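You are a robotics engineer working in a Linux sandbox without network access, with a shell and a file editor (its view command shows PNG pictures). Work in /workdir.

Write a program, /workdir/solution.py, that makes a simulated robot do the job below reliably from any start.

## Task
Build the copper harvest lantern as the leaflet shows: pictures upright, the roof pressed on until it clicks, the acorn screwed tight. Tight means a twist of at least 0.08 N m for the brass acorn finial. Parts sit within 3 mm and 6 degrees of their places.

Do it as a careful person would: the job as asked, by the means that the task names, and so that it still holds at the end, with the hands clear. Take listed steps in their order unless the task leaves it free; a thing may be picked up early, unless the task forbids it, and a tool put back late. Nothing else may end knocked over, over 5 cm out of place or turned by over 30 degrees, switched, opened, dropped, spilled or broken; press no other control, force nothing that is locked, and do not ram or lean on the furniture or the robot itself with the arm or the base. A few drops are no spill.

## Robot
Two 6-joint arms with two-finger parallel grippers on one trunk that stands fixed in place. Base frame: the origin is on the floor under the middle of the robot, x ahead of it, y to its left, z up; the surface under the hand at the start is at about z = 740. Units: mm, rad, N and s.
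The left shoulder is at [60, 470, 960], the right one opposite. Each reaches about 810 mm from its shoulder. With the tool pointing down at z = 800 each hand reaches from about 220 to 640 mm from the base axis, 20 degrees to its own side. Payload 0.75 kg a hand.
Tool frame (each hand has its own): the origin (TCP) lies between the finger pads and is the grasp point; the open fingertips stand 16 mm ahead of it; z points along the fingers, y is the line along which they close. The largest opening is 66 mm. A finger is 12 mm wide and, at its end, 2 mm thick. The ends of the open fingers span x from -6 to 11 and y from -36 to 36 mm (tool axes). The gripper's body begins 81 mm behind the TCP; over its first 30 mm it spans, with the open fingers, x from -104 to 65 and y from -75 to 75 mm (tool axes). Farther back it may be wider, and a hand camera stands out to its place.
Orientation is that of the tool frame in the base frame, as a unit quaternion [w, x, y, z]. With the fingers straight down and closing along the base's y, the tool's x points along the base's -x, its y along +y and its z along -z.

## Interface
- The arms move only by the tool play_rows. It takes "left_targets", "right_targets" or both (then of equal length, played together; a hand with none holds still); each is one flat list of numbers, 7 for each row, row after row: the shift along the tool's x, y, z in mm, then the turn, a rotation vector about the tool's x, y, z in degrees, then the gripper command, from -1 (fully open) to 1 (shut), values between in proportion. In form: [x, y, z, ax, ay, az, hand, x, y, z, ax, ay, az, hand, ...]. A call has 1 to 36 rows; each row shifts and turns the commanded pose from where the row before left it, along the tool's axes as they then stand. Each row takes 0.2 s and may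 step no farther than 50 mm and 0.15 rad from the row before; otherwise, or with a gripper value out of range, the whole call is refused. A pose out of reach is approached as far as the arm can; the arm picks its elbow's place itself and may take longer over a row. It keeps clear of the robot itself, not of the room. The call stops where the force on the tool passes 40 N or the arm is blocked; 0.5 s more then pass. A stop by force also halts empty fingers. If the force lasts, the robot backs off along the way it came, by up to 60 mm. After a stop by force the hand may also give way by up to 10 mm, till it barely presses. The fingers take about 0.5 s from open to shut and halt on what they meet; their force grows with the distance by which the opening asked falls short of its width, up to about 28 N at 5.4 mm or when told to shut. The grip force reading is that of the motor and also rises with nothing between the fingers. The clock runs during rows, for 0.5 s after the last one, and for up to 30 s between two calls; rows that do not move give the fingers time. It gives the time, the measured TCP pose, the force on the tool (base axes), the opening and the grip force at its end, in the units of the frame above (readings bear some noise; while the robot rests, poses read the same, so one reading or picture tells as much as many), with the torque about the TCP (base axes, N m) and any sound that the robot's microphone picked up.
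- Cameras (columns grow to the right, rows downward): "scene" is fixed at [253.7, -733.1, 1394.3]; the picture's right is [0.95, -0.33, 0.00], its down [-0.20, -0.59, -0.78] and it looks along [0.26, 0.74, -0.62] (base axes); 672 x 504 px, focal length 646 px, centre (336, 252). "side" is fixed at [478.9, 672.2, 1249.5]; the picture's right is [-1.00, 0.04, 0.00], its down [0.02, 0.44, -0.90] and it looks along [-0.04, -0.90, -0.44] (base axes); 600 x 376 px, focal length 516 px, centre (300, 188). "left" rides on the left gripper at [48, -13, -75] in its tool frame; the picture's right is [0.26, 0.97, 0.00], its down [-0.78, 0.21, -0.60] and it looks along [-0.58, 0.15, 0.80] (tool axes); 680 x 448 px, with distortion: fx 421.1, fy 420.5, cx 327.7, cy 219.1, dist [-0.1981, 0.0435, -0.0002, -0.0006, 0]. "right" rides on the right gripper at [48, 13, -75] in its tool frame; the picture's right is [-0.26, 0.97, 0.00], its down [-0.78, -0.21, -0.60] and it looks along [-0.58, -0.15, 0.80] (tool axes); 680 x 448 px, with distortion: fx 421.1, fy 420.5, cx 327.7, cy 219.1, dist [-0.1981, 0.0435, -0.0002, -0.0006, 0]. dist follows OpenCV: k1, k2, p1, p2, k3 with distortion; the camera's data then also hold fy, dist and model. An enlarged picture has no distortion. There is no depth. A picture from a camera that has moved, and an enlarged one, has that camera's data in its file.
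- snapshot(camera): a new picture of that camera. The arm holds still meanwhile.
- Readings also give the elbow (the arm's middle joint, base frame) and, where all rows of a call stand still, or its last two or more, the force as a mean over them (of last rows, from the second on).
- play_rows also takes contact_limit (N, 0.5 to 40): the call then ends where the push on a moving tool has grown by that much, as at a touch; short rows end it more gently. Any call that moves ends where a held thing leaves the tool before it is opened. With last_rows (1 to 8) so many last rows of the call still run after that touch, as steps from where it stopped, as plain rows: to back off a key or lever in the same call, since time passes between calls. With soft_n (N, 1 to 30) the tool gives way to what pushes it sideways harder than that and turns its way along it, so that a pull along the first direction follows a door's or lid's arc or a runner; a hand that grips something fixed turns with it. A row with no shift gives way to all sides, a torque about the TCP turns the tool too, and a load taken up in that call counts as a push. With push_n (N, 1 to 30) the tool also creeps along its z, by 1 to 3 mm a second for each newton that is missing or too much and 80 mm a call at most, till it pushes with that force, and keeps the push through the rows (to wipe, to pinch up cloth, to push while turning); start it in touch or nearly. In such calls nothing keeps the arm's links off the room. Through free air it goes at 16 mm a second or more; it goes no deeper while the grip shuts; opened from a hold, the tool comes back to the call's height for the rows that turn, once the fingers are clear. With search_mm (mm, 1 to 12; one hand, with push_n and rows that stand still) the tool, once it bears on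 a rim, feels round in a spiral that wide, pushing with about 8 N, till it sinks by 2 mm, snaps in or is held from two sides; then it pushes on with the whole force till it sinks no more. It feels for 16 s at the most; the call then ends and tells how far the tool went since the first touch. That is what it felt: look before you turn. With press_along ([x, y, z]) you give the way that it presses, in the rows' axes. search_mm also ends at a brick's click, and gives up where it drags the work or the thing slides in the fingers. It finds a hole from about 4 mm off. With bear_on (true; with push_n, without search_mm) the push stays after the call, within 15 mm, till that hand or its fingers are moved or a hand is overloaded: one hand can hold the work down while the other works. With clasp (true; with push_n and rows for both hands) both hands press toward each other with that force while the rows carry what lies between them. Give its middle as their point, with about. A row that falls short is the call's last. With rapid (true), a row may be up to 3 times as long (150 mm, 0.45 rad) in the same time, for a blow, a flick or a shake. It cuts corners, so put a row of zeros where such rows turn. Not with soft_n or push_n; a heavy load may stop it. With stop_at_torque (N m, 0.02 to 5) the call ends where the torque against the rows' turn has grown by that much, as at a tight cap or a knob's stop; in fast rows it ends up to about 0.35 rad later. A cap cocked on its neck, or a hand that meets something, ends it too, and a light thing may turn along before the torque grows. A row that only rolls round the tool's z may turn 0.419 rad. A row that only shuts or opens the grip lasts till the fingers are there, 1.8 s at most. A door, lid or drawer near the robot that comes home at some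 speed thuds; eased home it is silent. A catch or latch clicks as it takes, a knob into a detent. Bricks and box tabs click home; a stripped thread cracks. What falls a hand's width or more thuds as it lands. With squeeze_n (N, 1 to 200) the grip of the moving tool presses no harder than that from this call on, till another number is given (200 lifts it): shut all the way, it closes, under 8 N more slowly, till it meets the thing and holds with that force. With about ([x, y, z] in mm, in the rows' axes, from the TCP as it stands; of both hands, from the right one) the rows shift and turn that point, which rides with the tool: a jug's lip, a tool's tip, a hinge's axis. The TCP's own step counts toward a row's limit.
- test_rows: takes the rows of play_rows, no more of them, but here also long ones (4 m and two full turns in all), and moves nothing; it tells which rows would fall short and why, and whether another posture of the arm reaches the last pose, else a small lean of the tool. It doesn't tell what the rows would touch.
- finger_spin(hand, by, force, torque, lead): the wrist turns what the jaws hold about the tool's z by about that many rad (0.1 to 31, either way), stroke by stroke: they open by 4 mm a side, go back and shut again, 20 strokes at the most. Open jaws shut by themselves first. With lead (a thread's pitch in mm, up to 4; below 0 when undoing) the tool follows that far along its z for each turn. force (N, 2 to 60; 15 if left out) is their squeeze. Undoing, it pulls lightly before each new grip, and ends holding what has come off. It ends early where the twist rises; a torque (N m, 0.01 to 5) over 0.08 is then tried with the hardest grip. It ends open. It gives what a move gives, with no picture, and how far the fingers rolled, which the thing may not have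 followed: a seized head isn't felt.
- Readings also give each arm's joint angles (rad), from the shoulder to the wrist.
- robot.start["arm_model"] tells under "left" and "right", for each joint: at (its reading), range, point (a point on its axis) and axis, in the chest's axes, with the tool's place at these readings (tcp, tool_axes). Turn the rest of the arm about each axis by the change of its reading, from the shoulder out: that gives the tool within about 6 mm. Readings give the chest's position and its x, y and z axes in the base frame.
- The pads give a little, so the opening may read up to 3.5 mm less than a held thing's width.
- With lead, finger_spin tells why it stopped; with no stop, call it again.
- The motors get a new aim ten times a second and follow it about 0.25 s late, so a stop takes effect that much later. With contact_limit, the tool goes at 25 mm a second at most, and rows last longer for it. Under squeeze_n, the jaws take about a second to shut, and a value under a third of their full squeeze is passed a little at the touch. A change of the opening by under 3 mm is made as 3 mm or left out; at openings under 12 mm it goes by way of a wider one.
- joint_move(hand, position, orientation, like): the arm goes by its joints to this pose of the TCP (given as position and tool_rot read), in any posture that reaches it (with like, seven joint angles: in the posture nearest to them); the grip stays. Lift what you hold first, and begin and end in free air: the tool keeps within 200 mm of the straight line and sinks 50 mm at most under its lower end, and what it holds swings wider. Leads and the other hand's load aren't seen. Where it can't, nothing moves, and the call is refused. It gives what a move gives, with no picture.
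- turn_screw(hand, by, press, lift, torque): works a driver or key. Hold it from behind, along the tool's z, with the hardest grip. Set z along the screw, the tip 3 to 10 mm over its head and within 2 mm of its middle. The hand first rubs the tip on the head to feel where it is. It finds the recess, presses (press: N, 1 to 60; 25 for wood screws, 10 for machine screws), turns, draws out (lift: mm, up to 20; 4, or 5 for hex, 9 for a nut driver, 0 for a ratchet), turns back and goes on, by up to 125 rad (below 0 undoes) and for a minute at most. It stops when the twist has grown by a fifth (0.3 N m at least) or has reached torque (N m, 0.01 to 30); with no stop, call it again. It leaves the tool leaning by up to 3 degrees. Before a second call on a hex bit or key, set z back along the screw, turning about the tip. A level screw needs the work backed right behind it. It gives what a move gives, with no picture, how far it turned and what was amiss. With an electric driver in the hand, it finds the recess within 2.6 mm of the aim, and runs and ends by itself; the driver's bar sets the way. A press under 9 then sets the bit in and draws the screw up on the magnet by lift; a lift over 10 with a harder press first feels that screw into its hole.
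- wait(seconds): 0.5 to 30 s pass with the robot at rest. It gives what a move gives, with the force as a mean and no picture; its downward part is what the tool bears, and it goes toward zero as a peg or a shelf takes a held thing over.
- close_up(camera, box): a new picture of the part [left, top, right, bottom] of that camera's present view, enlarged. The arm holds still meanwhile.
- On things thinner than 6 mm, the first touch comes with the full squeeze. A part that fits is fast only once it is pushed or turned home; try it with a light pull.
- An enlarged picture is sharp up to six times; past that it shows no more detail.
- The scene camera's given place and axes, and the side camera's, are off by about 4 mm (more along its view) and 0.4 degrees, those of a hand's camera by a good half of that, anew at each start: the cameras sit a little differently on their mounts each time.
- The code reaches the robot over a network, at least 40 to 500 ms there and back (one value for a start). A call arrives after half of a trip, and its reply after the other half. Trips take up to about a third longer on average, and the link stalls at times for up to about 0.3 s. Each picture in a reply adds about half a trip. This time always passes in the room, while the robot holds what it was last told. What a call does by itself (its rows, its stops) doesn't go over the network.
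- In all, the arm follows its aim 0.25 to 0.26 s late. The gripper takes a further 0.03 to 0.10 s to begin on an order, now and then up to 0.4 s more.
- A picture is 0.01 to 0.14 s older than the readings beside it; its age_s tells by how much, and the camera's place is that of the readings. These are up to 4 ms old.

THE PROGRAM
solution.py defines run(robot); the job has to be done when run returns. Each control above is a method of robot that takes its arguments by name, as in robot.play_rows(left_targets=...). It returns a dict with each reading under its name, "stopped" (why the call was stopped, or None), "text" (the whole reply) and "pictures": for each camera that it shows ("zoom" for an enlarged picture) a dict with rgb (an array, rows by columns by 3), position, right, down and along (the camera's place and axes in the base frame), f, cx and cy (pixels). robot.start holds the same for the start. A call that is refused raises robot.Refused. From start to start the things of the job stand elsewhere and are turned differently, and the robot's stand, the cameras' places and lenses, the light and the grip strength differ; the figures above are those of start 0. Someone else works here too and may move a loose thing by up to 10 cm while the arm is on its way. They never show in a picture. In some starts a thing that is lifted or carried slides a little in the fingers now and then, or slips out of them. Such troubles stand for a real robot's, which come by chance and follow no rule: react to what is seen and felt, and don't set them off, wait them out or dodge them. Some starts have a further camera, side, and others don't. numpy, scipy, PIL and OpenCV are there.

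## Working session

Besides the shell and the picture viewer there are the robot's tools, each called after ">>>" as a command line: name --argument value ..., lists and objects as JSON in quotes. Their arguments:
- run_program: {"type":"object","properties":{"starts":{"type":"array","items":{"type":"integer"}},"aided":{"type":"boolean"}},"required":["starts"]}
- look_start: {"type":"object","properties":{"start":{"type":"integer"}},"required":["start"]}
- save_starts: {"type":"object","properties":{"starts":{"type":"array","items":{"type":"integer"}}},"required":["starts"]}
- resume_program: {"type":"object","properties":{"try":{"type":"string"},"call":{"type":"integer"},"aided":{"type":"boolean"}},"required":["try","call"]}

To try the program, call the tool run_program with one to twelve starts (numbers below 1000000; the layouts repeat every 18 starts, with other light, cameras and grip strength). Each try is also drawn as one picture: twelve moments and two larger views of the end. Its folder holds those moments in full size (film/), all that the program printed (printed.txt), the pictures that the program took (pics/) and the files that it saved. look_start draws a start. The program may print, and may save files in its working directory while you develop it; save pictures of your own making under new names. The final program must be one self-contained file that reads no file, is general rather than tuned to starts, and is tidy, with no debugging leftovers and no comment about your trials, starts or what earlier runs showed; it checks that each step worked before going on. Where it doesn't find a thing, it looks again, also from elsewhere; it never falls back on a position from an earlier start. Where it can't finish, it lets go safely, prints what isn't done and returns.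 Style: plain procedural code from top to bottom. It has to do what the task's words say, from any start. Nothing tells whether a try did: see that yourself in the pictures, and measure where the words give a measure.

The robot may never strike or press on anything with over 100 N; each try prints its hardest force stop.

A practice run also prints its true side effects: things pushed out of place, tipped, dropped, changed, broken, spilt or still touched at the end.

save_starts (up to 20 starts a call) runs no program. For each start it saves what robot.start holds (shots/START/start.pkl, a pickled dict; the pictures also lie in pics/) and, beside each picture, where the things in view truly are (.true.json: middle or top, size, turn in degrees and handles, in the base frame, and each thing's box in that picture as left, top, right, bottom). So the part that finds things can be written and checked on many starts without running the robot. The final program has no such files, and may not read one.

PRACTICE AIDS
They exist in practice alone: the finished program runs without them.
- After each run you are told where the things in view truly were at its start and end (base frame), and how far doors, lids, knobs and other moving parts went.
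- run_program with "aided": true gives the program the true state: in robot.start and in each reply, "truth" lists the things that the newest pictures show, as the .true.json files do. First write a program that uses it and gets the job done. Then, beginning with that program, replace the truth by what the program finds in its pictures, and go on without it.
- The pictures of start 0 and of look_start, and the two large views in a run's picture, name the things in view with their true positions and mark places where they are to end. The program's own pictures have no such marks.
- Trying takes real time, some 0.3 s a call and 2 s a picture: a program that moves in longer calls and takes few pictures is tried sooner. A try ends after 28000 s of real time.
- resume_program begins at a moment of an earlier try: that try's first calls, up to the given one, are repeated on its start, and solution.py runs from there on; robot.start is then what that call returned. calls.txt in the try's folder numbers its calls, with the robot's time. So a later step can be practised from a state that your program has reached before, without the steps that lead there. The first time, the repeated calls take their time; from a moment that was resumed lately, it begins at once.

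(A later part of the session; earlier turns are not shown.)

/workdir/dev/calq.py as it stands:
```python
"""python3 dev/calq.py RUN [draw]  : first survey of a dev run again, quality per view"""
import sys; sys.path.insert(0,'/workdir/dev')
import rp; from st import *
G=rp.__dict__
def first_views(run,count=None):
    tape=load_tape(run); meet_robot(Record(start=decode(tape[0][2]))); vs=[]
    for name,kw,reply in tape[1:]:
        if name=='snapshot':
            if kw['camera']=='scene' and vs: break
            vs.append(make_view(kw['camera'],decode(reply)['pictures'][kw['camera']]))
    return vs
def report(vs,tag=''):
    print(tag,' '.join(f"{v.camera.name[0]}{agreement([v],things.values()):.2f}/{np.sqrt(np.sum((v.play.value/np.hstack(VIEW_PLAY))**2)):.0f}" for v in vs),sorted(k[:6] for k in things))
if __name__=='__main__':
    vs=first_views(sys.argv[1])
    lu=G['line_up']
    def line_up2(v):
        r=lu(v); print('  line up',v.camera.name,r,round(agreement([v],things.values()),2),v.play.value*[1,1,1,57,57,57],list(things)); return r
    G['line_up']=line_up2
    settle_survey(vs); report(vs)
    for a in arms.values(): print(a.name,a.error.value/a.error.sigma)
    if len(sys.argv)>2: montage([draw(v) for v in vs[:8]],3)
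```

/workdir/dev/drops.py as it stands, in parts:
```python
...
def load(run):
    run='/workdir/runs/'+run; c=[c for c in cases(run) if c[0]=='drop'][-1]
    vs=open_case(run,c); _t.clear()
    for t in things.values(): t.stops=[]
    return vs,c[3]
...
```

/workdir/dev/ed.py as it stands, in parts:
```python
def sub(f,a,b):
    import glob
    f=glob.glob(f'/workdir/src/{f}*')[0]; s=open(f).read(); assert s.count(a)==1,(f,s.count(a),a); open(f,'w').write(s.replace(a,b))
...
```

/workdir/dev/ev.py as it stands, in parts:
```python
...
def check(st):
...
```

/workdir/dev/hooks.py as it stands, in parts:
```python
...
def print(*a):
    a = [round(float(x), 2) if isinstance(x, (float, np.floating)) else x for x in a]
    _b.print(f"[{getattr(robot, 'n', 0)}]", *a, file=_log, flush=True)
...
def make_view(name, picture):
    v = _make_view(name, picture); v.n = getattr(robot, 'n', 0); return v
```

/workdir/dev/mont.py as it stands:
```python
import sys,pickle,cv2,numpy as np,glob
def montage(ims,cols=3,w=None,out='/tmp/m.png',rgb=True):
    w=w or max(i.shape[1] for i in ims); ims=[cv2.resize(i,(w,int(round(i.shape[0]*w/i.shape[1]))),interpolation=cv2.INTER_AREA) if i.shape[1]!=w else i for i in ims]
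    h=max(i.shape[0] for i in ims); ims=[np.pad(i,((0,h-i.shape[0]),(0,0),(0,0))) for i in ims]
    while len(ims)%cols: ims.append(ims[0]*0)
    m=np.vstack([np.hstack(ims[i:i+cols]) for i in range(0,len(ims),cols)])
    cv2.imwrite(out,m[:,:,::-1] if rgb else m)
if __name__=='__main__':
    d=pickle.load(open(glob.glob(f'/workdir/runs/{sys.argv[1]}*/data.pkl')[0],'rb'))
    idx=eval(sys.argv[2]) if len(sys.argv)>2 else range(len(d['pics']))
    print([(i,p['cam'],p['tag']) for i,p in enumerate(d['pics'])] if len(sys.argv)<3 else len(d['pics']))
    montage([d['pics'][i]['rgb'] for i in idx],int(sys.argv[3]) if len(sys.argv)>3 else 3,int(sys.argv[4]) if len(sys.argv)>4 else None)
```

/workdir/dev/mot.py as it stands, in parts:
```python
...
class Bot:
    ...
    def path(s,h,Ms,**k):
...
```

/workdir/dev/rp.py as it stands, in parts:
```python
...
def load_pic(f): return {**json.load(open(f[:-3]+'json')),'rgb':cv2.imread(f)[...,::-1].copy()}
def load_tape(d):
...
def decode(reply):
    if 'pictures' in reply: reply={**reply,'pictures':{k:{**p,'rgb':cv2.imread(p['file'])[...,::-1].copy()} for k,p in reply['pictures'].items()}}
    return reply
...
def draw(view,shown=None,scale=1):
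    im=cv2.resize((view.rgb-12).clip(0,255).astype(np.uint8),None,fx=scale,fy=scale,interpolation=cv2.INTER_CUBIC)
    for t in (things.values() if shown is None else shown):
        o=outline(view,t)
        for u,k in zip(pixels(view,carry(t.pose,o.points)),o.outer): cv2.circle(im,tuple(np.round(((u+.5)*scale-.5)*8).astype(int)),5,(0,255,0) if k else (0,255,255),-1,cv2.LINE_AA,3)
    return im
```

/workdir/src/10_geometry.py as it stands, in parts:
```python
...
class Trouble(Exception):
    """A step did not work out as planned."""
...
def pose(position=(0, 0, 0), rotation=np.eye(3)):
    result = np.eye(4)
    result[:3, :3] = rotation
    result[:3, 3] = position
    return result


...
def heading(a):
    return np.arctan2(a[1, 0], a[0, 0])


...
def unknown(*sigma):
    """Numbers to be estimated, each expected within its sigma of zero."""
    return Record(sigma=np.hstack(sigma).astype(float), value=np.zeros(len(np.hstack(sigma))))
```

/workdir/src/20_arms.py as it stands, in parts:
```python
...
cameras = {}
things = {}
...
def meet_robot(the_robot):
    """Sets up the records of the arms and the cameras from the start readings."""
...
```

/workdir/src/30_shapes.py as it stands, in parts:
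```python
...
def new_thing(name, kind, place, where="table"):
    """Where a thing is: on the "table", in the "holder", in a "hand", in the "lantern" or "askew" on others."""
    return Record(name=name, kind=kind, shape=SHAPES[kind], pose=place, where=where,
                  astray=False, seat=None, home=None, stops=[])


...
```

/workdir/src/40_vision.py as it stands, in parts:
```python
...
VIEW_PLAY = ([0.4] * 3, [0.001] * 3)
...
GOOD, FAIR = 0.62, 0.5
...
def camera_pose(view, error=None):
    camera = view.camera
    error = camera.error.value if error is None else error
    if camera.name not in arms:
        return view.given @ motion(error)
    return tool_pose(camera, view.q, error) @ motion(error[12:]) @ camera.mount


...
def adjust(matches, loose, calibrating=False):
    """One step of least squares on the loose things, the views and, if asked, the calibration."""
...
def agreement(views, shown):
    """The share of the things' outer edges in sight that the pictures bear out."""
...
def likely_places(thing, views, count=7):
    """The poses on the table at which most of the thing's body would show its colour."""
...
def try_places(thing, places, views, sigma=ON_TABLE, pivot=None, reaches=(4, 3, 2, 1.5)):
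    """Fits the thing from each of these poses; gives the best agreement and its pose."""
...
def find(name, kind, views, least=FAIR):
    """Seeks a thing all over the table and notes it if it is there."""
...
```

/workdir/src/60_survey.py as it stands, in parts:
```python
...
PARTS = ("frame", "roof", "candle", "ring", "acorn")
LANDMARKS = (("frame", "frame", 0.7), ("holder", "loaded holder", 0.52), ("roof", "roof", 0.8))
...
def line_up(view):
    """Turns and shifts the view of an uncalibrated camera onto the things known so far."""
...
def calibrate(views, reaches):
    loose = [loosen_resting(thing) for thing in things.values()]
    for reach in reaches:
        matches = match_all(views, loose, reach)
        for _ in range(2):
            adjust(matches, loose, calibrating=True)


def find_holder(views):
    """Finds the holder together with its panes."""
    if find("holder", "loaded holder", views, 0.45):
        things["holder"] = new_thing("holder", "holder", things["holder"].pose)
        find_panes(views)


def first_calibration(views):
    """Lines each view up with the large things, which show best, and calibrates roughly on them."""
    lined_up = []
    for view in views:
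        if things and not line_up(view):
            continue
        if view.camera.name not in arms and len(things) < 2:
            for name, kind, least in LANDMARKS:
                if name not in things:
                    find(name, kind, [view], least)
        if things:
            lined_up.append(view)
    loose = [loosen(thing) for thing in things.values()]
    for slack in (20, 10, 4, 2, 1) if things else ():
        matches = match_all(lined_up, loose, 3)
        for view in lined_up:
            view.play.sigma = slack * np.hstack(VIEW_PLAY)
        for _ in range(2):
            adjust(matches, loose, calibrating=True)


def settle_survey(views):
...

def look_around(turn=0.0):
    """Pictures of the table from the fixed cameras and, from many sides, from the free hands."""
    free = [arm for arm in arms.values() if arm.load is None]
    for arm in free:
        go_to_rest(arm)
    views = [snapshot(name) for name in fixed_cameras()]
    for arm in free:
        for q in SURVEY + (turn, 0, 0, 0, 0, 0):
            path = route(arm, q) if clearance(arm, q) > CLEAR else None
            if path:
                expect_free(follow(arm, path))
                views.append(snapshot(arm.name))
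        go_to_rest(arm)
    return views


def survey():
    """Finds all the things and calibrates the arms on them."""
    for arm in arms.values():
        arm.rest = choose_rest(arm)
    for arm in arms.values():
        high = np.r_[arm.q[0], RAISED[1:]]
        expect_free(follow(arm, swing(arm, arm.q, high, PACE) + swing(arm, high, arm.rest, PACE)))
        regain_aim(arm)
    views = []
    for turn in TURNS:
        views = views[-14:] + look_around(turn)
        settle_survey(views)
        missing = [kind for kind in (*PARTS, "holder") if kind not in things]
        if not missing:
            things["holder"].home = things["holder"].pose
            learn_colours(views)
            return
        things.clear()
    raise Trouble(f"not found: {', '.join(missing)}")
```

View /tmp/m.png

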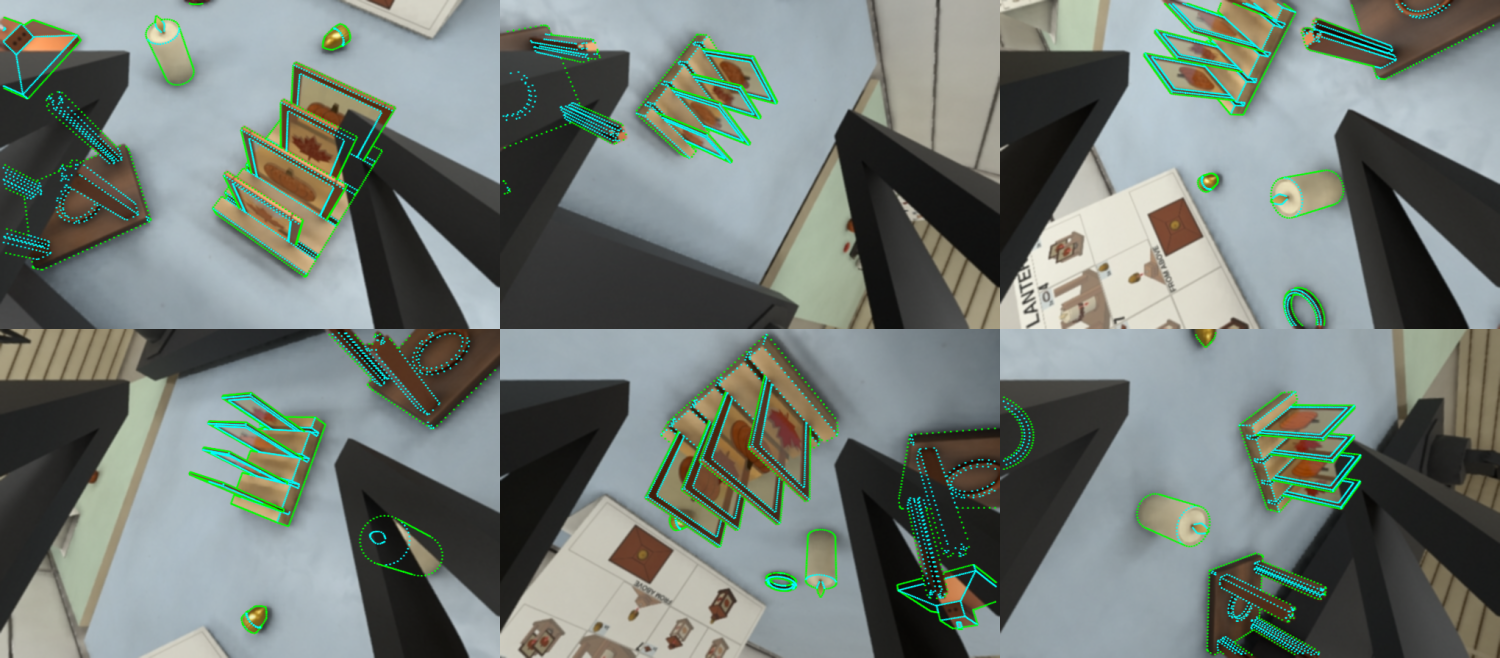

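```bash
cd /workdir && cat > /tmp/a.py <<'EOF'
import sys; sys.path.insert(0,'/workdir/dev')
from calq import *
vs=first_views('046_start138')
for name, kind, least in LANDMARKS:
    t=new_thing(name,kind,np.eye(4)); q,p=try_places(t,likely_places(t,[vs[0]]),[vs[0]]); print(name,q,p[:3,3],np.degrees(heading(p)))
    find(name,kind,[vs[0]],least)
line_up(vs[1])
ims=[draw(v,None,2) for v in vs[:2]]
montage(ims,2,900)
EOF
python3 /tmp/a.py; grep -n "loaded holder" -B3 -A6 src/30_shapes.py; cat dev/ev.py
```

```text
frame 0.8776449774618703 [266.55 180.68 740.  ] 147.55208582398902
holder 0.862159627026138 [406.24  -7.66 740.01] -93.00371263080164
roof 0.9635692407755831 [383.06 434.29 740.02] 6.489005750942733
143-             lathe([(12, 12.3), (12, 17), (10.4, 25.2), (5.7, 31), (0, 36.2)], 24)]
144-    return {"frame": make_shape(frame_solids(), (-0.93, 0.36, 0.27), 2),
145-            "roof": make_shape(roof_solids(), (-0.7, 0.57, 0.47), 2),
146:            "holder": make_shape(holder_solids(), (-0.4, 0.24, 0.38), 2), "loaded holder": loaded_holder(),
147-            "candle": make_shape(candle, (-0.1, 0.12, 0.23), 0, [upright, shift(-36, 0, 20) @ spin(y=np.pi / 2)]),
148-            "ring": make_shape(ring, (-0.9, 0.33, 0.1), 0),
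149-            "acorn": make_shape(acorn, (-0.55, 0.26, 0.88), 0, [shift(-17, 0, 14.3) @ spin(y=1.69), upright]),
150-            "wide": pane_shape(PANE_HALF["wide"]), "narrow": pane_shape(PANE_HALF["narrow"])}
151-
152-
from rp import *
KEY={'frame':'frame','roof':'roof','holder':'holder','candle':'candle','ring':'ring','acorn':'finial'}
def check(st):
    T=truth(st%18); out=[]; d=[]
    for n,t in things.items():
        c=[x for x in T if (x['name'].split()[-1]==KEY.get(t.kind) or x['name'].startswith(t.kind))]
        if not c: continue
        x=min(c,key=lambda x:length(np.array(x['centre'])-middle(t))); e=(middle(t)-x['centre'])[:2]
        ey=(np.degrees(heading(t.pose))-x['yaw']+90)%180-90 if t.shape.turns else 0
        d.append((t.kind,e,ey))
    m=np.median([e for _,e,_ in d],0)
    return f'n={len(things)} off{m} '+' '.join(f'{k[:3]}{length(e-m):.1f}'+(f'/{y:.1f}' if y else '') for k,e,y in d)
if __name__=='__main__':
  for st in eval(sys.argv[1]):
    t=time.time(); fixed,moving=old_survey(st)
    log=[]; views=fixed+moving; settle_survey(views)
    for v in views: v.play.sigma=v.play.sigma*5
    fit(views,[],list(things.values()),(1.5,1.2))
    for v in views: v.play.sigma=v.play.sigma/5
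    print(st,round(time.time()-t),'s',len(fixed),*log,check(st))
    print('   agree %.2f'%min([agreement(best_views(t,views),[t]) for t in things.values()]),'play',np.sort([length(v.play.value/v.play.sigma) for v in views])[-3:].round(1),flush=True)
```

View /tmp/m.png

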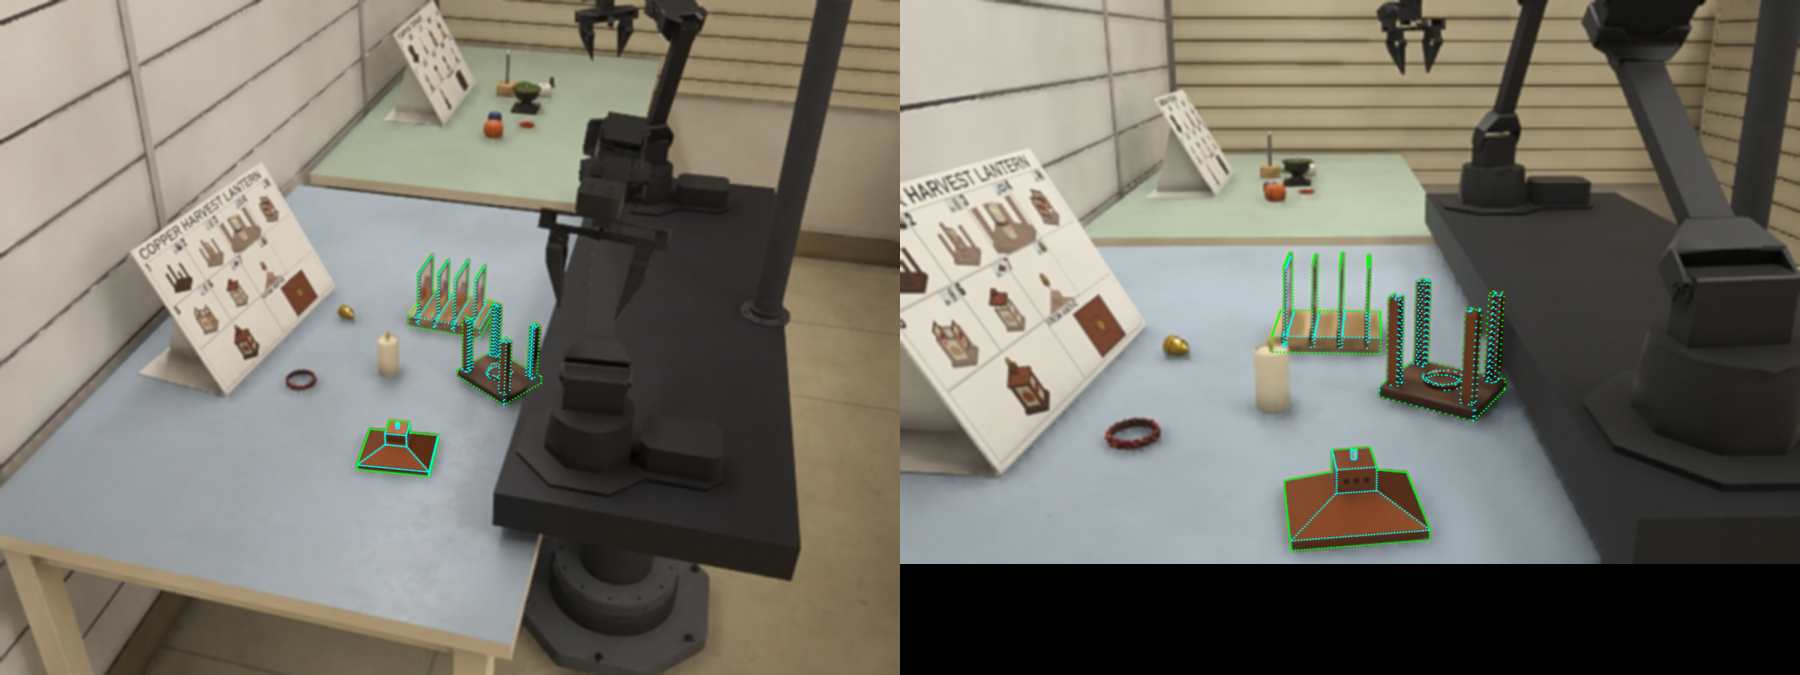

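>>> save_starts --starts '[120,121,122,123,125,126,127,128,130,132,133,134,135,136,137,138,139,140,141,142]'

```text
shots/120: start.pkl, pics/000_scene.true.json, pics/000_right.true.json, pics/000_left.true.json, pics/000_side.true.json
shots/121: start.pkl, pics/000_scene.true.json, pics/000_right.true.json, pics/000_left.true.json, pics/000_side.true.json
shots/122: start.pkl, pics/000_scene.true.json, pics/000_right.true.json, pics/000_left.true.json, pics/000_side.true.json
shots/123: start.pkl, pics/000_scene.true.json, pics/000_right.true.json, pics/000_left.true.json, pics/000_side.true.json
shots/125: start.pkl, pics/000_scene.true.json, pics/000_right.true.json, pics/000_left.true.json, pics/000_side.true.json
shots/126: start.pkl, pics/000_scene.true.json, pics/000_right.true.json, pics/000_left.true.json, pics/000_side.true.json
shots/127: start.pkl, pics/000_scene.true.json, pics/000_right.true.json, pics/000_left.true.json, pics/000_side.true.json
shots/128: start.pkl, pics/000_scene.true.json, pics/000_right.true.json, pics/000_left.true.json, pics/000_side.true.json
shots/130: start.pkl, pics/000_scene.true.json, pics/000_right.true.json, pics/000_left.true.json, pics/000_side.true.json
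shots/132: start.pkl, pics/000_scene.true.json, pics/000_right.true.json, pics/000_left.true.json, pics/000_side.true.json
shots/133: start.pkl, pics/000_scene.true.json, pics/000_right.true.json, pics/000_left.true.json, pics/000_side.true.json
shots/134: start.pkl, pics/000_scene.true.json, pics/000_right.true.json, pics/000_left.true.json, pics/000_side.true.json
shots/135: start.pkl, pics/000_scene.true.json, pics/000_right.true.json, pics/000_left.true.json, pics/000_side.true.json
shots/136: start.pkl, pics/000_scene.true.json, pics/000_right.true.json, pics/000_left.true.json, pics/000_side.true.json
shots/137: start.pkl, pics/000_scene.true.json, pics/000_right.true.json, pics/000_left.true.json, pics/000_side.true.json
shots/138: start.pkl, pics/000_scene.true.json, pics/000_right.true.json, pics/000_left.true.json, pics/000_side.true.json
shots/139: start.pkl, pics/000_scene.true.json, pics/000_right.true.json, pics/000_left.true.json, pics/000_side.true.json
shots/140: start.pkl, pics/000_scene.true.json, pics/000_right.true.json, pics/000_left.true.json, pics/000_side.true.json
shots/141: start.pkl, pics/000_scene.true.json, pics/000_right.true.json, pics/000_left.true.json, pics/000_side.true.json
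shots/142: start.pkl, pics/000_scene.true.json, pics/000_right.true.json, pics/000_left.true.json, pics/000_side.true.json
```

```bash
cd /workdir && nproc; free -g | head -2; cat dev/ed.py; for d in runs/0[2-4]*; do [ -f $d/tape.pkl ] && [ -d $d/pics ] && echo $d; done | sed 's/runs\///' | tr '\n' ' '; df -h /workdir | tail -1
```

```text
2
               total        used        free      shared  buff/cache   available
Mem:               3           0           3           0           0           3
def sub(f,a,b):
    import glob
    f=glob.glob(f'/workdir/src/{f}*')[0]; s=open(f).read(); assert s.count(a)==1,(f,s.count(a),a); open(f,'w').write(s.replace(a,b))
def func(f,name,new):
    """replace top-level function"""
    import glob,re
    f=glob.glob(f'/workdir/src/{f}*')[0]; s=open(f).read()
    m=re.search(rf'^def {name}\(.*?(?=^\S|\Z)',s[:],re.S|re.M)
    # body ends at the next top-level statement
    start=m.start(); rest=s[start:]; lines=rest.split('\n'); k=1
    while k<len(lines) and (not lines[k] or lines[k][0] in ' )'): k+=1
    end=start+len('\n'.join(lines[:k]))+(1 if k<len(lines) else 0)
    open(f,'w').write(s[:start]+(new.strip('\n')+'\n\n\n' if new.strip() else '')+s[end:])
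020_start0 021_start0 022_start0 023_start0 024_start0 025_start1 025_start2 026_start1 026_start3 026_start4 026_start5 028_start0 028_start10 028_start11 028_start12 028_start13 028_start14 028_start2 028_start3 028_start6 028_start7 028_start8 028_start9 029_start19 029_start20 029_start22 029_start24 029_start25 029_start26 029_start27 029_start28 029_start29 029_start33 029_start34 029_start35 030_start28 031_start25 032_start36 032_start37 032_start38 032_start39 032_start40 032_start41 032_start42 032_start44 032_start45 032_start48 032_start49 032_start50 033_start43 033_start46 033_start47 033_start51 033_start52 033_start53 033_start54 033_start56 033_start57 033_start58 033_start59 033_start63 035_start101 035_start103 035_start105 035_start108 035_start114 036_start0 036_start1 036_start11 036_start12 036_start14 036_start2 036_start3 036_start4 036_start5 036_start6 036_start7 036_start8 037_start0 037_start1 037_start10 037_start11 037_start14 037_start2 037_start3 037_start4 037_start5 037_start6 037_start7 037_start8 038_start1 038_start10 038_start11 038_start2 038_start5 038_start6 039_start105 039_start108 039_start114 039_start14 039_start2 039_start8 040_start114 042_start14 042_start8 043_start101 043_start124 043_start129 043_start131 044_start10 044_start124 044_start13 044_start131 044_start3 044_start4 044_start6 044_start9 046_start138 047_start138 /dev/vda        252G   20G   62G  25% /
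```

```bash
cd /workdir && cat > dev/calb.py <<'EOF'
"""python3 dev/calb.py PART OF [starts] : first surveys of all earlier starts with the present src"""
import sys; sys.path.insert(0,'/workdir/dev')
import rp; from st import *
from ev import check
import re
def sources():
    out={}
    for d in sorted(glob.glob('/workdir/runs/0[2-9]*_start*')):
        st=int(d.split('start')[-1]); k=int(d.split('/')[-1][:3])
        if k>=28 and os.path.exists(d+'/pics') and len(glob.glob(d+'/pics/*.png'))>60 and (os.path.exists(d+'/tape.pkl') or os.path.exists(f'/workdir/shots/{st}/start.pkl')):
            if os.path.exists(d+'/tape.pkl') and k in (30,31,36,38,40): continue
            out.setdefault(st,d)
    return out
def rounds(st,d):
    if os.path.exists(d+'/tape.pkl'): start=decode(load_tape(d)[0][2])
    else: start=pickle.load(open(f'/workdir/shots/{st}/start.pkl','rb'))
    meet_robot(Record(start=start)); vs=[]
    for f in sorted(glob.glob(d+'/pics/*.png'),key=lambda f:int(os.path.basename(f).split('_')[0])):
        n,cam=os.path.basename(f)[:-4].split('_')
        if int(n)==0: continue
        if cam=='scene' and vs: break
        vs.append(make_view(cam,load_pic(f)))
    return vs
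if __name__=='__main__':
    src=sources(); want=[int(a) for a in sys.argv[3:]] or sorted(src)
    for st in want[int(sys.argv[1])::int(sys.argv[2])]:
        vs=rounds(st,src[st]); t=time.time(); settle_survey(vs); t=time.time()-t
        per={c:[agreement([v],things.values()) for v in vs if v.camera.name==c] for c in cameras}
        print(st,f'{t:.0f}s',*[c[0]+':'+','.join(f'{100*a:.0f}' for a in x) for c,x in per.items()],check(st),flush=True)
EOF
python3 -c "
import sys; sys.path.insert(0,'dev')
from calb import *
print(len(sources()))"
(python3 dev/calb.py 0 2 > /tmp/old0.txt 2>&1 & python3 dev/calb.py 1 2 > /tmp/old1.txt 2>&1; wait); sort -n /tmp/old?.txt | cut -c1-105
```

```text
79
0 15s s:93 r:83,92,87,90,73,82 l:94,87,95,89,91,90 s:95 n=10 off[-6.    2.79] fra0.6/0.6 roo1.1/-0.3 hol0
1 14s s:91 r:83,82,76,87,84,84 l:81,90,88,91,92,83 s:91 n=10 off[-2.59  0.2 ] fra0.8/0.2 roo0.8/-0.4 hol1
2 17s s:88 r:82,94,88,90,87,76 l:93,90,90,92,92,92 s:89 n=10 off[ 2.58 -1.71] fra0.0/-0.4 roo1.0/-0.1 hol
3 20s s:92 r:89,95,91,92,86,78 l:92,86,91,91,93,89 s:91 n=10 off[3.57 0.74] fra1.7/0.0 roo1.2/-0.1 hol1.9
4 12s s:95 r:89,96,87,91,88,80 l:97,88,93,90,94,97 s:87 n=10 off[ 0.1  -2.39] fra0.2/0.3 roo0.7/-0.1 hol0
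5 13s s:94 r:81,91,91,88,80,73 l:86,85,86,91,91,94 s:93 n=10 off[-3.78 -1.64] fra0.2/0.1 roo1.4/-0.0 hol0
6 15s s:96 r:91,90,83,90,90,79 l:95,95,94,93,90,88 s:89 n=10 off[ 4.57 -0.21] fra0.7/0.5 roo0.7/0.4 hol0.
7 12s s:96 r:86,94,89,91,78,77 l:91,76,87,91,92,90 s:91 n=10 off[-1.72  2.92] fra0.3/0.0 roo0.6/0.3 hol0.
8 14s s:89 r:79,88,85,92,84,77 l:80,91,89,92,92,95 s:92 n=10 off[-4.26  0.59] fra0.4/-0.1 roo0.5/0.2 hol2
9 17s s:90 r:86,89,87,89,66,91 l:85,74,79,87,82,96 s:87 n=10 off[1.16 1.94] fra0.8/0.1 roo0.4/0.4 hol0.3/
10 16s s:87 r:86,88,85,92,82,81 l:92,93,93,91,86,89 s:95 n=10 off[-1.92 -0.02] fra0.3/-0.3 roo1.4/-0.1 ho
11 18s s:96 r:72,90,90,90,81,85 l:80,91,92,93,91,92 s:87 n=10 off[-3.89  0.71] fra0.6/0.4 roo1.2/0.1 hol0
12 17s s:93 r:85,90,87,89,80,79 l:86,91,90,90,88,89 s:83 n=10 off[-1.65 -0.72] fra0.6/0.1 roo1.0/-0.6 hol
13 12s s:95 r:86,92,82,96,91,82 l:94,91,92,96,91,89 s:96 n=10 off[-1.13  0.32] fra0.6/0.2 roo0.7/0.2 hol1
14 11s s:95 r:82,93,91,95,84,87 l:95,87,91,93,97,94 s:93 n=10 off[-5.71  4.84] fra0.2/0.5 roo1.1/-0.0 hol
19 18s s:89 r:85,89,78,88,84,85 l:82,91,93,93,94,86 s:89 n=10 off[ 1.9  -0.11] fra0.7/0.1 roo1.0/-0.4 hol
20 16s s:92 r:82,94,85,90,85,74 l:93,90,89,93,91,91 s:93 n=10 off[-1.41 -1.05] fra0.2/-0.3 roo1.0/-0.0 ho
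22 15s s:94 r:90,96,91,94,86,82 l:97,90,91,90,93,97 s:75 n=10 off[-2.   -1.83] fra0.2/0.4 roo0.3/-0.0 hol
24 14s s:89 r:91,90,84,90,91,82 l:94,95,93,92,89,87 s:95 n=10 off[ 2.56 -2.46] fra0.7/0.4 roo0.4/0.3 hol0
25 15s s:95 r:85,92,86,91,77,77 l:91,76,87,89,92,91 s:90 n=10 off[-1.79 -2.66] fra0.8/-0.2 roo0.9/0.1 hol
26 12s s:96 r:76,89,87,92,88,77 l:77,87,86,91,88,92 s:89 n=10 off[-3.51  1.67] fra0.5/-0.0 roo0.5/0.3 hol
27 17s s:91 r:87,90,90,89,66,90 l:84,74,78,88,81,95 s:90 n=10 off[-1.15  0.71] fra1.1/-0.1 roo0.8/0.3 hol
28 17s s:89 r:87,89,86,93,82,87 l:92,92,91,91,88,90 s:95 n=10 off[-1.7  -0.56] fra0.3/-0.3 roo1.1/-0.0 ho
29 15s s:94 r:75,89,89,89,81,86 l:79,91,93,93,92,93 s:92 n=10 off[-4.16 -0.49] fra0.3/0.4 roo1.3/-0.0 hol
33 17s s:92 r:91,93,83,92,90,92 l:88,93,89,91,87,90 s:94 n=10 off[5.53 4.32] fra1.0/-0.3 roo1.6/0.4 hol0.
34 13s s:88 r:87,94,80,80,77,80 l:86,86,86,92,85,96 s:89 n=10 off[1.9 2.2] fra0.4/-0.4 roo0.8/0.3 hol0.7/
35 19s s:90 r:83,98,82,91,85,85 l:84,92,87,90,92,89 s:91 n=10 off[ 1.23 -2.36] roo0.5/0.4 hol1.6/-0.6 wid
36 18s s:94 r:87,95,87,90,78,83 l:96,88,95,90,94,91 s:92 n=10 off[-6.36  1.4 ] fra0.6/0.6 roo0.9/-0.2 hol
37 15s s:90 r:85,90,82,89,84,85 l:83,90,91,93,94,84 s:93 n=10 off[-4.24 -2.13] fra0.8/0.0 roo1.4/-0.4 hol
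38 14s s:92 r:85,93,84,90,86,75 l:91,88,84,89,92,91 s:86 n=10 off[-1.48 -0.27] roo1.4/-0.2 hol0.7/0.1 wid
39 14s s:94 r:89,94,90,91,87,79 l:92,87,93,92,94,94 s:92 n=10 off[2.47 1.17] fra0.8/0.1 roo0.7/0.0 hol2.0
40 12s s:94 r:90,95,90,91,88,80 l:96,89,92,84,93,96 s:90 n=10 off[-2.32 -2.29] fra0.1/0.4 roo0.4/-0.1 hol
41 10s s:96 r:79,92,90,89,77,74 l:86,84,87,91,91,93 s:87 n=10 off[-6.2   1.15] fra0.1/0.2 roo0.7/0.0 hol0
42 16s s:91 r:79,69,73,80,80,70 l:96,94,92,90,88,76 s:94 n=10 off[ 2.59 -2.01] fra0.7/0.3 roo0.2/0.2 hol0
43 9s s:97 r:86,93,90,92,78,76 l:88,76,85,88,92,90 s:92 n=10 off[-1.69 -0.86] fra0.5/-0.1 roo0.6/0.2 hol0
44 10s s:89 r:74,84,83,87,85,74 l:81,90,87,85,93,88 s:91 n=10 off[-2.85 -1.56] fra1.5/0.1 roo0.4/0.2 hol0
45 15s s:91 r:86,87,88,87,63,87 l:85,76,80,88,84,93 s:92 n=10 off[-0.62  2.81] fra0.9/0.1 roo0.4/0.4 hol0
46 13s s:95 r:87,89,85,92,85,85 l:93,93,92,89,89,89 s:92 n=10 off[-0.97  0.32] fra0.7/-0.2 roo1.6/0.1 hol
47 13s s:90 r:74,91,89,89,82,86 l:81,89,88,93,90,93 s:94 n=10 off[-3.13  1.25] fra0.4/0.4 roo1.2/0.1 hol0
48 10s s:94 r:81,90,88,89,79,78 l:88,91,86,92,86,90 s:85 n=10 off[-1.84 -4.05] fra0.7/0.1 roo1.2/-0.6 hol
49 11s s:96 r:84,89,81,95,88,79 l:96,92,92,94,92,90 s:82 n=10 off[-2.57 -0.06] fra0.7/0.1 roo0.8/0.2 hol1
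50 14s s:93 r:77,94,90,95,82,79 l:96,86,89,92,90,57 s:91 n=9 off[-7.11  4.24] roo1.0/-0.1 hol2.5/0.3 wid0
51 10s s:94 r:91,90,77,89,90,91 l:87,93,89,93,92,91 s:95 n=10 off[ 0.97 -0.82] fra1.1/-0.3 roo1.4/0.3 hol
52 12s s:93 r:88,96,83,80,78,88 l:83,89,86,95,86,95 s:89 n=10 off[1.43 0.68] fra0.4/-0.4 roo0.9/0.2 hol0.
53 10s s:94 r:83,96,80,92,85,82 l:85,92,87,90,93,92 s:91 n=10 off[ 0.35 -3.28] fra0.6/-0.3 roo0.8/0.3 hol
54 11s s:95 r:85,91,86,89,74,81 l:94,89,95,90,91,91 s:94 n=10 off[-5.09  2.24] fra0.4/0.5 roo0.9/-0.3 hol
56 16s s:91 r:85,94,87,90,87,76 l:93,91,90,92,93,92 s:86 n=10 off[-0.7  -0.23] fra0.3/-0.3 roo0.9/-0.0 ho
57 13s s:95 r:92,95,91,87,87,84 l:92,88,91,91,92,92 s:90 n=10 off[2.36 2.3 ] fra0.9/0.2 roo0.8/0.0 hol2.1
58 12s s:96 r:91,96,89,92,89,85 l:95,88,92,89,92,94 s:80 n=10 off[-3.26  0.2 ] fra0.2/0.5 roo0.4/0.0 hol0
59 11s s:94 r:79,91,88,89,80,73 l:87,84,87,92,94,93 s:91 n=10 off[-4.65 -3.69] fra0.4/0.1 roo1.8/-0.1 hol
63 12s s:91 r:84,87,87,89,64,88 l:80,74,79,85,85,91 s:89 n=10 off[0.16 1.24] fra1.0/0.0 roo0.6/0.3 hol0.2
101 12s s:91 r:73,87,86,87,81,84 l:80,90,91,93,92,93 s:83 n=10 off[-2.93  1.35] fra0.8/0.5 roo1.4/0.2 hol
103 12s s:94 r:86,88,80,93,86,78 l:96,92,92,94,91,87 s:94 n=10 off[-2.88 -0.73] fra0.5/0.1 roo0.6/0.1 hol
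105 12s s:88 r:91,91,83,90,91,93 l:87,94,89,89,87,91 s:96 n=10 off[ 1.2  -2.37] fra1.1/-0.4 roo1.2/0.2 ho
108 16s s:94 r:87,91,88,91,79,81 l:96,88,94,90,94,92 s:83 n=10 off[-7.25  2.08] fra0.8/0.7 roo1.4/-0.1 ho
114 13s s:95 r:91,89,87,91,93,81 l:96,95,93,92,89,89 s:92 n=10 off[2.86 0.44] fra0.8/0.5 roo0.8/0.4 hol0.
120 15s s:84 r:86,92,88,89,82,82 l:82,90,89,92,87,87 s:92 n=10 off[-0.28 -0.42] roo0.6/-0.4 hol0.2/0.3 wi
121 11s s:92 r:85,90,83,94,86,81 l:95,91,91,95,92,90 s:95 n=10 off[0.31 0.83] fra0.5/0.1 roo0.6/0.1 hol1.
122 19s s:89 r:82,94,91,94,77,85 l:96,87,89,94,95,93 s:94 n=10 off[-3.51  1.43] fra0.2/0.3 roo1.0/-0.1 ho
123 13s s:81 r:92,91,81,91,90,92 l:83,93,89,91,90,90 s:94 n=10 off[1.25 2.09] fra1.0/-0.3 roo1.8/0.4 hol0
124 17s s:92 r:89,96,81,79,78,80 l:86,88,89,93,89,95 s:93 n=10 off[3.16 5.67] fra0.1/-0.3 roo0.2/0.4 hol0
125 12s s:91 r:83,95,82,91,86,83 l:86,92,85,90,92,91 s:90 n=10 off[ 2.74 -0.45] fra0.3/-0.1 roo0.6/0.5 ho
126 12s s:96 r:85,93,87,92,75,82 l:96,89,97,88,95,92 s:91 n=10 off[-8.07  2.27] fra0.4/0.6 roo0.7/-0.3 ho
127 12s s:94 r:82,82,77,87,85,82 l:80,88,89,90,90,84 s:93 n=10 off[-5.73 -5.52] fra1.2/-0.2 roo3.0/-0.5 h
128 13s s:95 r:81,91,85,90,85,74 l:94,91,87,91,92,92 s:85 n=10 off[ 0.12 -0.19] fra0.2/-0.3 roo0.9/-0.0 h
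129 18s s:93 r:91,98,92,90,87,83 l:92,87,96,92,94,86 s:91 n=10 off[1.53 1.22] fra1.2/0.1 roo0.9/-0.0 hol1
130 18s s:84 r:89,96,90,92,87,85 l:97,90,91,90,93,98 s:82 n=10 off[-2.52 -6.88] fra0.3/0.2 roo1.7/-0.3 ho
131 11s s:92 r:78,92,91,87,73,71 l:86,84,86,90,93,93 s:92 n=10 off[-5.62 -0.51] fra0.2/0.1 roo1.2/-0.0 ho
132 13s s:94 r:92,89,87,94,94,80 l:96,94,93,91,89,88 s:96 n=10 off[ 2.87 -1.37] fra0.8/0.5 roo0.7/0.4 hol
133 11s s:93 r:83,93,88,91,79,73 l:89,75,84,91,93,91 s:88 n=10 off[-3.14  2.74] fra0.2/-0.1 roo0.5/0.3 ho
134 10s s:96 r:74,87,85,91,85,79 l:84,86,84,90,85,93 s:93 n=10 off[-7.39  1.3 ] fra0.5/0.1 roo0.6/0.3 hol
135 15s s:89 r:84,90,90,86,65,86 l:87,74,77,86,83,86 s:91 n=10 off[-0.   -2.32] fra0.7/-0.1 roo0.9/0.3 ho
136 11s s:96 r:88,91,87,93,87,85 l:90,93,93,91,87,89 s:85 n=10 off[-1.2  -0.43] fra0.5/-0.3 roo1.3/0.0 ho
137 12s s:94 r:77,92,89,90,81,85 l:77,88,88,92,90,91 s:89 n=10 off[-1.79 -1.67] fra0.3/0.4 roo1.3/0.1 hol
138 11s s:94 r:82,89,86,89,81,79 l:76,16,18,23,20,88 s:93 n=10 off[ 1.62 -6.35] fra0.7/-0.0 roo2.1/-0.7 h
139 15s s:93 r:84,90,82,93,87,80 l:95,93,92,94,93,91 s:90 n=10 off[-3.77  1.58] fra0.8/0.2 roo1.3/0.3 hol
140 13s s:86 r:84,93,91,93,79,83 l:97,88,88,93,95,92 s:93 n=10 off[-3.25  2.77] fra0.0/0.4 roo1.1/-0.1 ho
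141 12s s:96 r:90,92,79,91,89,91 l:87,93,89,91,90,90 s:93 n=10 off[ 2.7  -1.94] fra1.1/-0.3 roo1.6/0.3 ho
142 11s s:95 r:90,93,83,85,76,90 l:83,83,84,94,83,94 s:92 n=10 off[3.91 1.96] fra0.6/-0.4 roo1.1/0.3 hol0
```

```bash
cd /workdir && cat > /tmp/e.py <<'EOF'
import sys; sys.path.insert(0,'/workdir/dev')
from ed import *
sub('60','def first_calibration(views):','def rough_calibration(views):')
sub('60','''            adjust(matches, loose, calibrating=True)


def settle_survey(views):
    first_calibration(views)
    for view in views:
        view.play, view.pose = unknown(*VIEW_PLAY), camera_pose(view)
''','''            adjust(matches, loose, calibrating=True)
    for view in views:
        view.play, view.pose = unknown(*VIEW_PLAY), camera_pose(view)


def settle_survey(views):
    """Finds the things in the views and calibrates the cameras; near views may only line up in the second pass."""
    rough_calibration(views)
    rough_calibration(views)
''')
sub('60','''def look_around(turn=0.0):''','''def is_calibrated(camera, views):
    """Whether a camera's views bear the things out where they have been found."""
    return agreement([view for view in views if view.camera is camera], things.values()) > GOOD


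def look_around(turn=0.0):''')
sub('60','''        missing = [kind for kind in (*PARTS, "holder") if kind not in things]
        if not missing:
''','''        faults = [f"the {kind} is not to be found" for kind in (*PARTS, "holder") if kind not in things]
        faults += [f"the {name} camera's pictures do not fit" for name in cameras if not is_calibrated(cameras[name], views)]
        if not faults:
''')
sub('60','''raise Trouble(f"not found: {', '.join(missing)}")''','''raise Trouble(", ".join(faults))''')
EOF
python3 /tmp/e.py; sed -i "s/check(st),flush=True)/'pool',*[f'{agreement([v for v in vs if v.camera.name==c],things.values()):.2f}' for c in cameras],check(st),flush=True)/" dev/calb.py
(python3 dev/calb.py 0 2 > /tmp/new0.txt 2>&1 & python3 dev/calb.py 1 2 > /tmp/new1.txt 2>&1; wait) ; echo done
```

```text
Still running in the background as job /tmp/bash_jobs.1000/41bdb4803ce4 (pid 8161).
```

```bash
cd /workdir && cat > /tmp/s.py <<'EOF'
import re,glob,numpy as np
def rd(p):
    out={}
    for f in glob.glob(p):
        for l in open(f):
            if l[0].isdigit(): out[int(l.split()[0])]=l
            else: print('??',l[:150])
    return out
old,new=rd('/tmp/old?.txt'),rd('/tmp/new?.txt')
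def stats(l):
    v=[int(x) for m in re.findall(r' [srl]:([\d,]+)',l) for x in m.split(',')]
    e=[float(x) for x in re.findall(r' (?:fra|roo|hol|can|rin|aco|wid|nar)([\d.]+)',l)]
    return min(v),np.mean(v),int(re.search(r'n=(\d+)',l)[1]),max(e),np.mean(e)
O=np.array([stats(old[s]) for s in sorted(new)]);N=np.array([stats(new[s]) for s in sorted(new)])
print(len(new),O.mean(0),N.mean(0),O.max(0),N.max(0))
print('pooled min',sorted((min(map(float,l.split('pool')[1].split('n=')[0].split())),s) for s,l in new.items())[:6])
for s,o,n in zip(sorted(new),O,N):
    if abs(o[1]-n[1])>1 or n[2]<10 or o[2]<10 or n[3]>4.5 or n[0]<62: print(old[s][:230].rstrip()); print(new[s][:260].rstrip())
EOF
python3 /tmp/s.py
```

```text
79 [76.02531646 88.05244123  9.98734177  1.58481013  0.68537271] [76.87341772 88.2477396  10.          2.50886076  0.7835443 ] [85.         91.21428571 10.          3.6         1.65      ] [85.         91.28571429 10.         75.7         8.37      ]
pooled min [(0.75, 22), (0.76, 42), (0.76, 50), (0.8, 58), (0.81, 123), (0.81, 138)]
44 10s s:89 r:74,84,83,87,85,74 l:81,90,87,85,93,88 s:91 n=10 off[-2.85 -1.56] fra1.5/0.1 roo0.4/0.2 hol0.5/0.2 wid0.2/0.5 wid0.1/0.4 nar0.1/0.5 nar0.2/0.5 can0.6 rin0.1 aco0.6
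44 15s s:90 r:75,89,86,91,86,77 l:84,91,89,91,94,96 s:91 pool 0.90 0.86 0.92 0.91 n=10 off[-4.01 -1.48] fra0.4/-0.2 roo0.5/0.2 hol2.0/0.3 wid0.1/0.5 wid0.1/0.4 nar0.0/0.5 nar0.2/0.5 can0.6 rin0.1 aco0.7
50 14s s:93 r:77,94,90,95,82,79 l:96,86,89,92,90,57 s:91 n=9 off[-7.11  4.24] roo1.0/-0.1 hol2.5/0.3 wid0.2/0.4 wid0.8/0.2 nar0.9/0.5 nar0.4/0.4 can0.7 rin0.4 aco1.6
50 21s s:84 r:81,95,91,95,85,80 l:79,71,67,72,88,82 s:79 pool 0.84 0.89 0.76 0.79 n=10 off[-7.46  4.36] roo1.0/-0.1 hol2.4/0.3 wid0.7/0.2 wid0.3/0.4 nar0.8/0.5 nar0.2/0.4 fra75.7/1.8 can0.6 rin0.2 aco1.8
135 15s s:89 r:84,90,90,86,65,86 l:87,74,77,86,83,86 s:91 n=10 off[-0.   -2.32] fra0.7/-0.1 roo0.9/0.3 hol0.6/-0.5 wid0.5/-0.5 wid0.2/-0.5 nar0.4/-0.4 nar0.3/-0.5 can0.7 rin1.0 aco1.4
135 22s s:89 r:87,90,90,88,67,89 l:87,75,78,87,84,94 s:91 pool 0.89 0.86 0.85 0.91 n=10 off[ 0.15 -1.9 ] fra0.9/-0.1 roo0.7/0.3 hol0.1/-0.5 wid0.5/-0.5 wid0.4/-0.5 nar0.6/-0.4 nar0.1/-0.5 can0.4 rin1.0 aco1.7
138 11s s:94 r:82,89,86,89,81,79 l:76,16,18,23,20,88 s:93 n=10 off[ 1.62 -6.35] fra0.7/-0.0 roo2.1/-0.7 hol0.1/-0.0 wid1.2/0.0 wid0.2/-0.1 nar0.1/-0.0 nar0.6/-0.4 can1.6 rin3.1 aco1.7
138 14s s:94 r:64,87,81,85,74,74 l:77,87,85,78,85,83 s:91 pool 0.94 0.81 0.83 0.91 n=10 off[ 0.21 -3.96] fra0.8/-0.0 roo1.9/-0.6 hol2.6/0.0 wid1.0/0.0 wid0.1/0.1 nar0.2/0.2 nar0.4/0.1 can1.6 rin2.2 aco0.8
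```

```bash
cd /workdir && grep -m3 "drag frame\|look frame\|frame .*array" runs/032_start50/log.txt | cut -c1-200; cat > /tmp/a.py <<'EOF'
import sys; sys.path.insert(0,'/workdir/dev')
from calb import *
src=sources()
def show(tag):
    per={c:[agreement([v],things.values()) for v in vs if v.camera.name==c] for c in cameras}
    print(st,tag,*[c[0]+':'+','.join(f'{100*a:.0f}' for a in x) for c,x in per.items()],check(st),flush=True)
for st in map(int,sys.argv[1:]):
    vs=rounds(st,src[st]); settle_survey(vs); show('as is')
    if st==50: print(things['frame'].pose[:3,3]); montage([draw(v) for v in vs[:2]+vs[2:14:3]],3,500)
    calibrate(vs,(2.5,1.5,1.2)); show('fine ')
    calibrate(vs,(5,3,2.5,1.5,1.2)); show('more ')
EOF
python3 /tmp/a.py 138 42 > /tmp/o1 & python3 /tmp/a.py 50 127 > /tmp/o2; wait; cat /tmp/o1 /tmp/o2 | cut -c1-220
```

```text
[64] frame right [-0.  0. -0.] inf 1.07 [array([307.26,   8.3 ]), array([290., -30.])] []
[64] drag frame left [[0.0, 0.0, 0.0], [-17.0, -38.0, 0.0]] 0.6
[68]    look frame [ 0.66  0.92 -0.36 -0.   -0.09  0.03] 0.94 0.81 3 0.70 1.31 | 0.81 1.00
138 as is s:94 r:64,87,81,85,74,74 l:77,87,85,78,85,83 s:91 n=10 off[ 0.21 -3.96] fra0.8/-0.0 roo1.9/-0.6 hol2.6/0.0 wid1.0/0.0 wid0.1/0.1 nar0.2/0.2 nar0.4/0.1 can1.6 rin2.2 aco0.8
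138 fine  s:95 r:66,88,86,87,75,76 l:79,87,89,82,85,84 s:94 n=10 off[-0.26 -3.73] fra0.9/-0.0 roo1.8/-0.6 hol1.9/0.0 wid0.9/0.0 wid0.0/0.1 nar0.0/0.2 nar0.1/0.1 can1.5 rin2.1 aco0.8
138 more  s:94 r:82,90,88,89,81,80 l:86,90,90,92,87,89 s:94 n=10 off[-0.16 -3.55] fra0.9/-0.1 roo1.9/-0.6 hol0.1/0.1 wid0.9/0.0 wid0.1/0.1 nar0.2/0.2 nar0.1/0.1 can1.5 rin2.1 aco0.9
42 as is s:91 r:79,69,73,79,80,70 l:96,93,92,90,89,76 s:94 n=10 off[ 3.   -1.52] fra0.7/0.3 roo0.2/0.2 hol0.6/0.3 wid0.1/0.3 wid0.4/0.3 nar0.4/0.3 nar0.1/0.2 can0.5 rin0.4 aco1.4
42 fine  s:91 r:79,69,73,80,80,66 l:96,94,92,90,88,76 s:94 n=10 off[ 2.91 -1.43] fra0.7/0.3 roo0.2/0.3 hol0.6/0.3 wid0.1/0.3 wid0.4/0.3 nar0.4/0.3 nar0.1/0.2 can0.5 rin0.4 aco1.4
42 more  s:91 r:80,69,73,79,81,67 l:96,94,92,90,88,76 s:94 n=10 off[ 2.91 -1.37] fra0.7/0.3 roo0.2/0.3 hol0.6/0.3 wid0.1/0.3 wid0.4/0.3 nar0.4/0.3 nar0.1/0.2 can0.5 rin0.4 aco1.4
50 as is s:84 r:81,95,91,95,85,80 l:79,71,67,72,88,82 s:79 n=10 off[-7.46  4.36] roo1.0/-0.1 hol2.4/0.3 wid0.7/0.2 wid0.3/0.4 nar0.8/0.5 nar0.2/0.4 fra75.7/1.8 can0.6 rin0.2 aco1.8
[307.25   8.02 740.34]
50 fine  s:84 r:81,95,92,95,87,80 l:78,71,67,72,88,87 s:78 n=10 off[-7.34  4.76] roo1.1/-0.1 hol2.4/0.3 wid0.7/0.2 wid0.3/0.4 nar0.9/0.5 nar0.3/0.4 fra75.6/1.9 can1.0 rin0.7 aco2.0
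50 more  s:84 r:81,95,92,95,87,79 l:79,72,69,72,90,88 s:78 n=10 off[-7.2   4.97] roo1.2/-0.1 hol2.4/0.3 wid0.7/0.3 wid0.3/0.4 nar0.9/0.5 nar0.3/0.5 fra75.6/1.9 can1.1 rin0.9 aco2.0
127 as is s:94 r:83,83,78,87,85,82 l:79,88,89,90,90,84 s:93 n=10 off[-4.8  -4.95] fra1.1/-0.1 roo2.8/-0.5 hol1.6/-0.6 wid0.6/-0.7 wid0.9/-0.4 nar0.5/-0.4 nar1.0/-0.5 can2.8 rin2.4 aco1.9
127 fine  s:94 r:82,82,77,87,85,82 l:80,88,90,90,90,83 s:93 n=10 off[-4.91 -4.81] fra1.1/-0.1 roo2.7/-0.5 hol1.6/-0.6 wid0.6/-0.6 wid0.9/-0.4 nar0.5/-0.5 nar1.0/-0.6 can2.9 rin2.3 aco1.9
127 more  s:94 r:82,83,77,87,85,81 l:79,89,90,91,91,86 s:93 n=10 off[-4.93 -4.72] fra1.1/-0.1 roo2.7/-0.5 hol1.6/-0.6 wid0.6/-0.6 wid0.9/-0.4 nar0.5/-0.5 nar1.0/-0.6 can2.8 rin2.5 aco1.9
```

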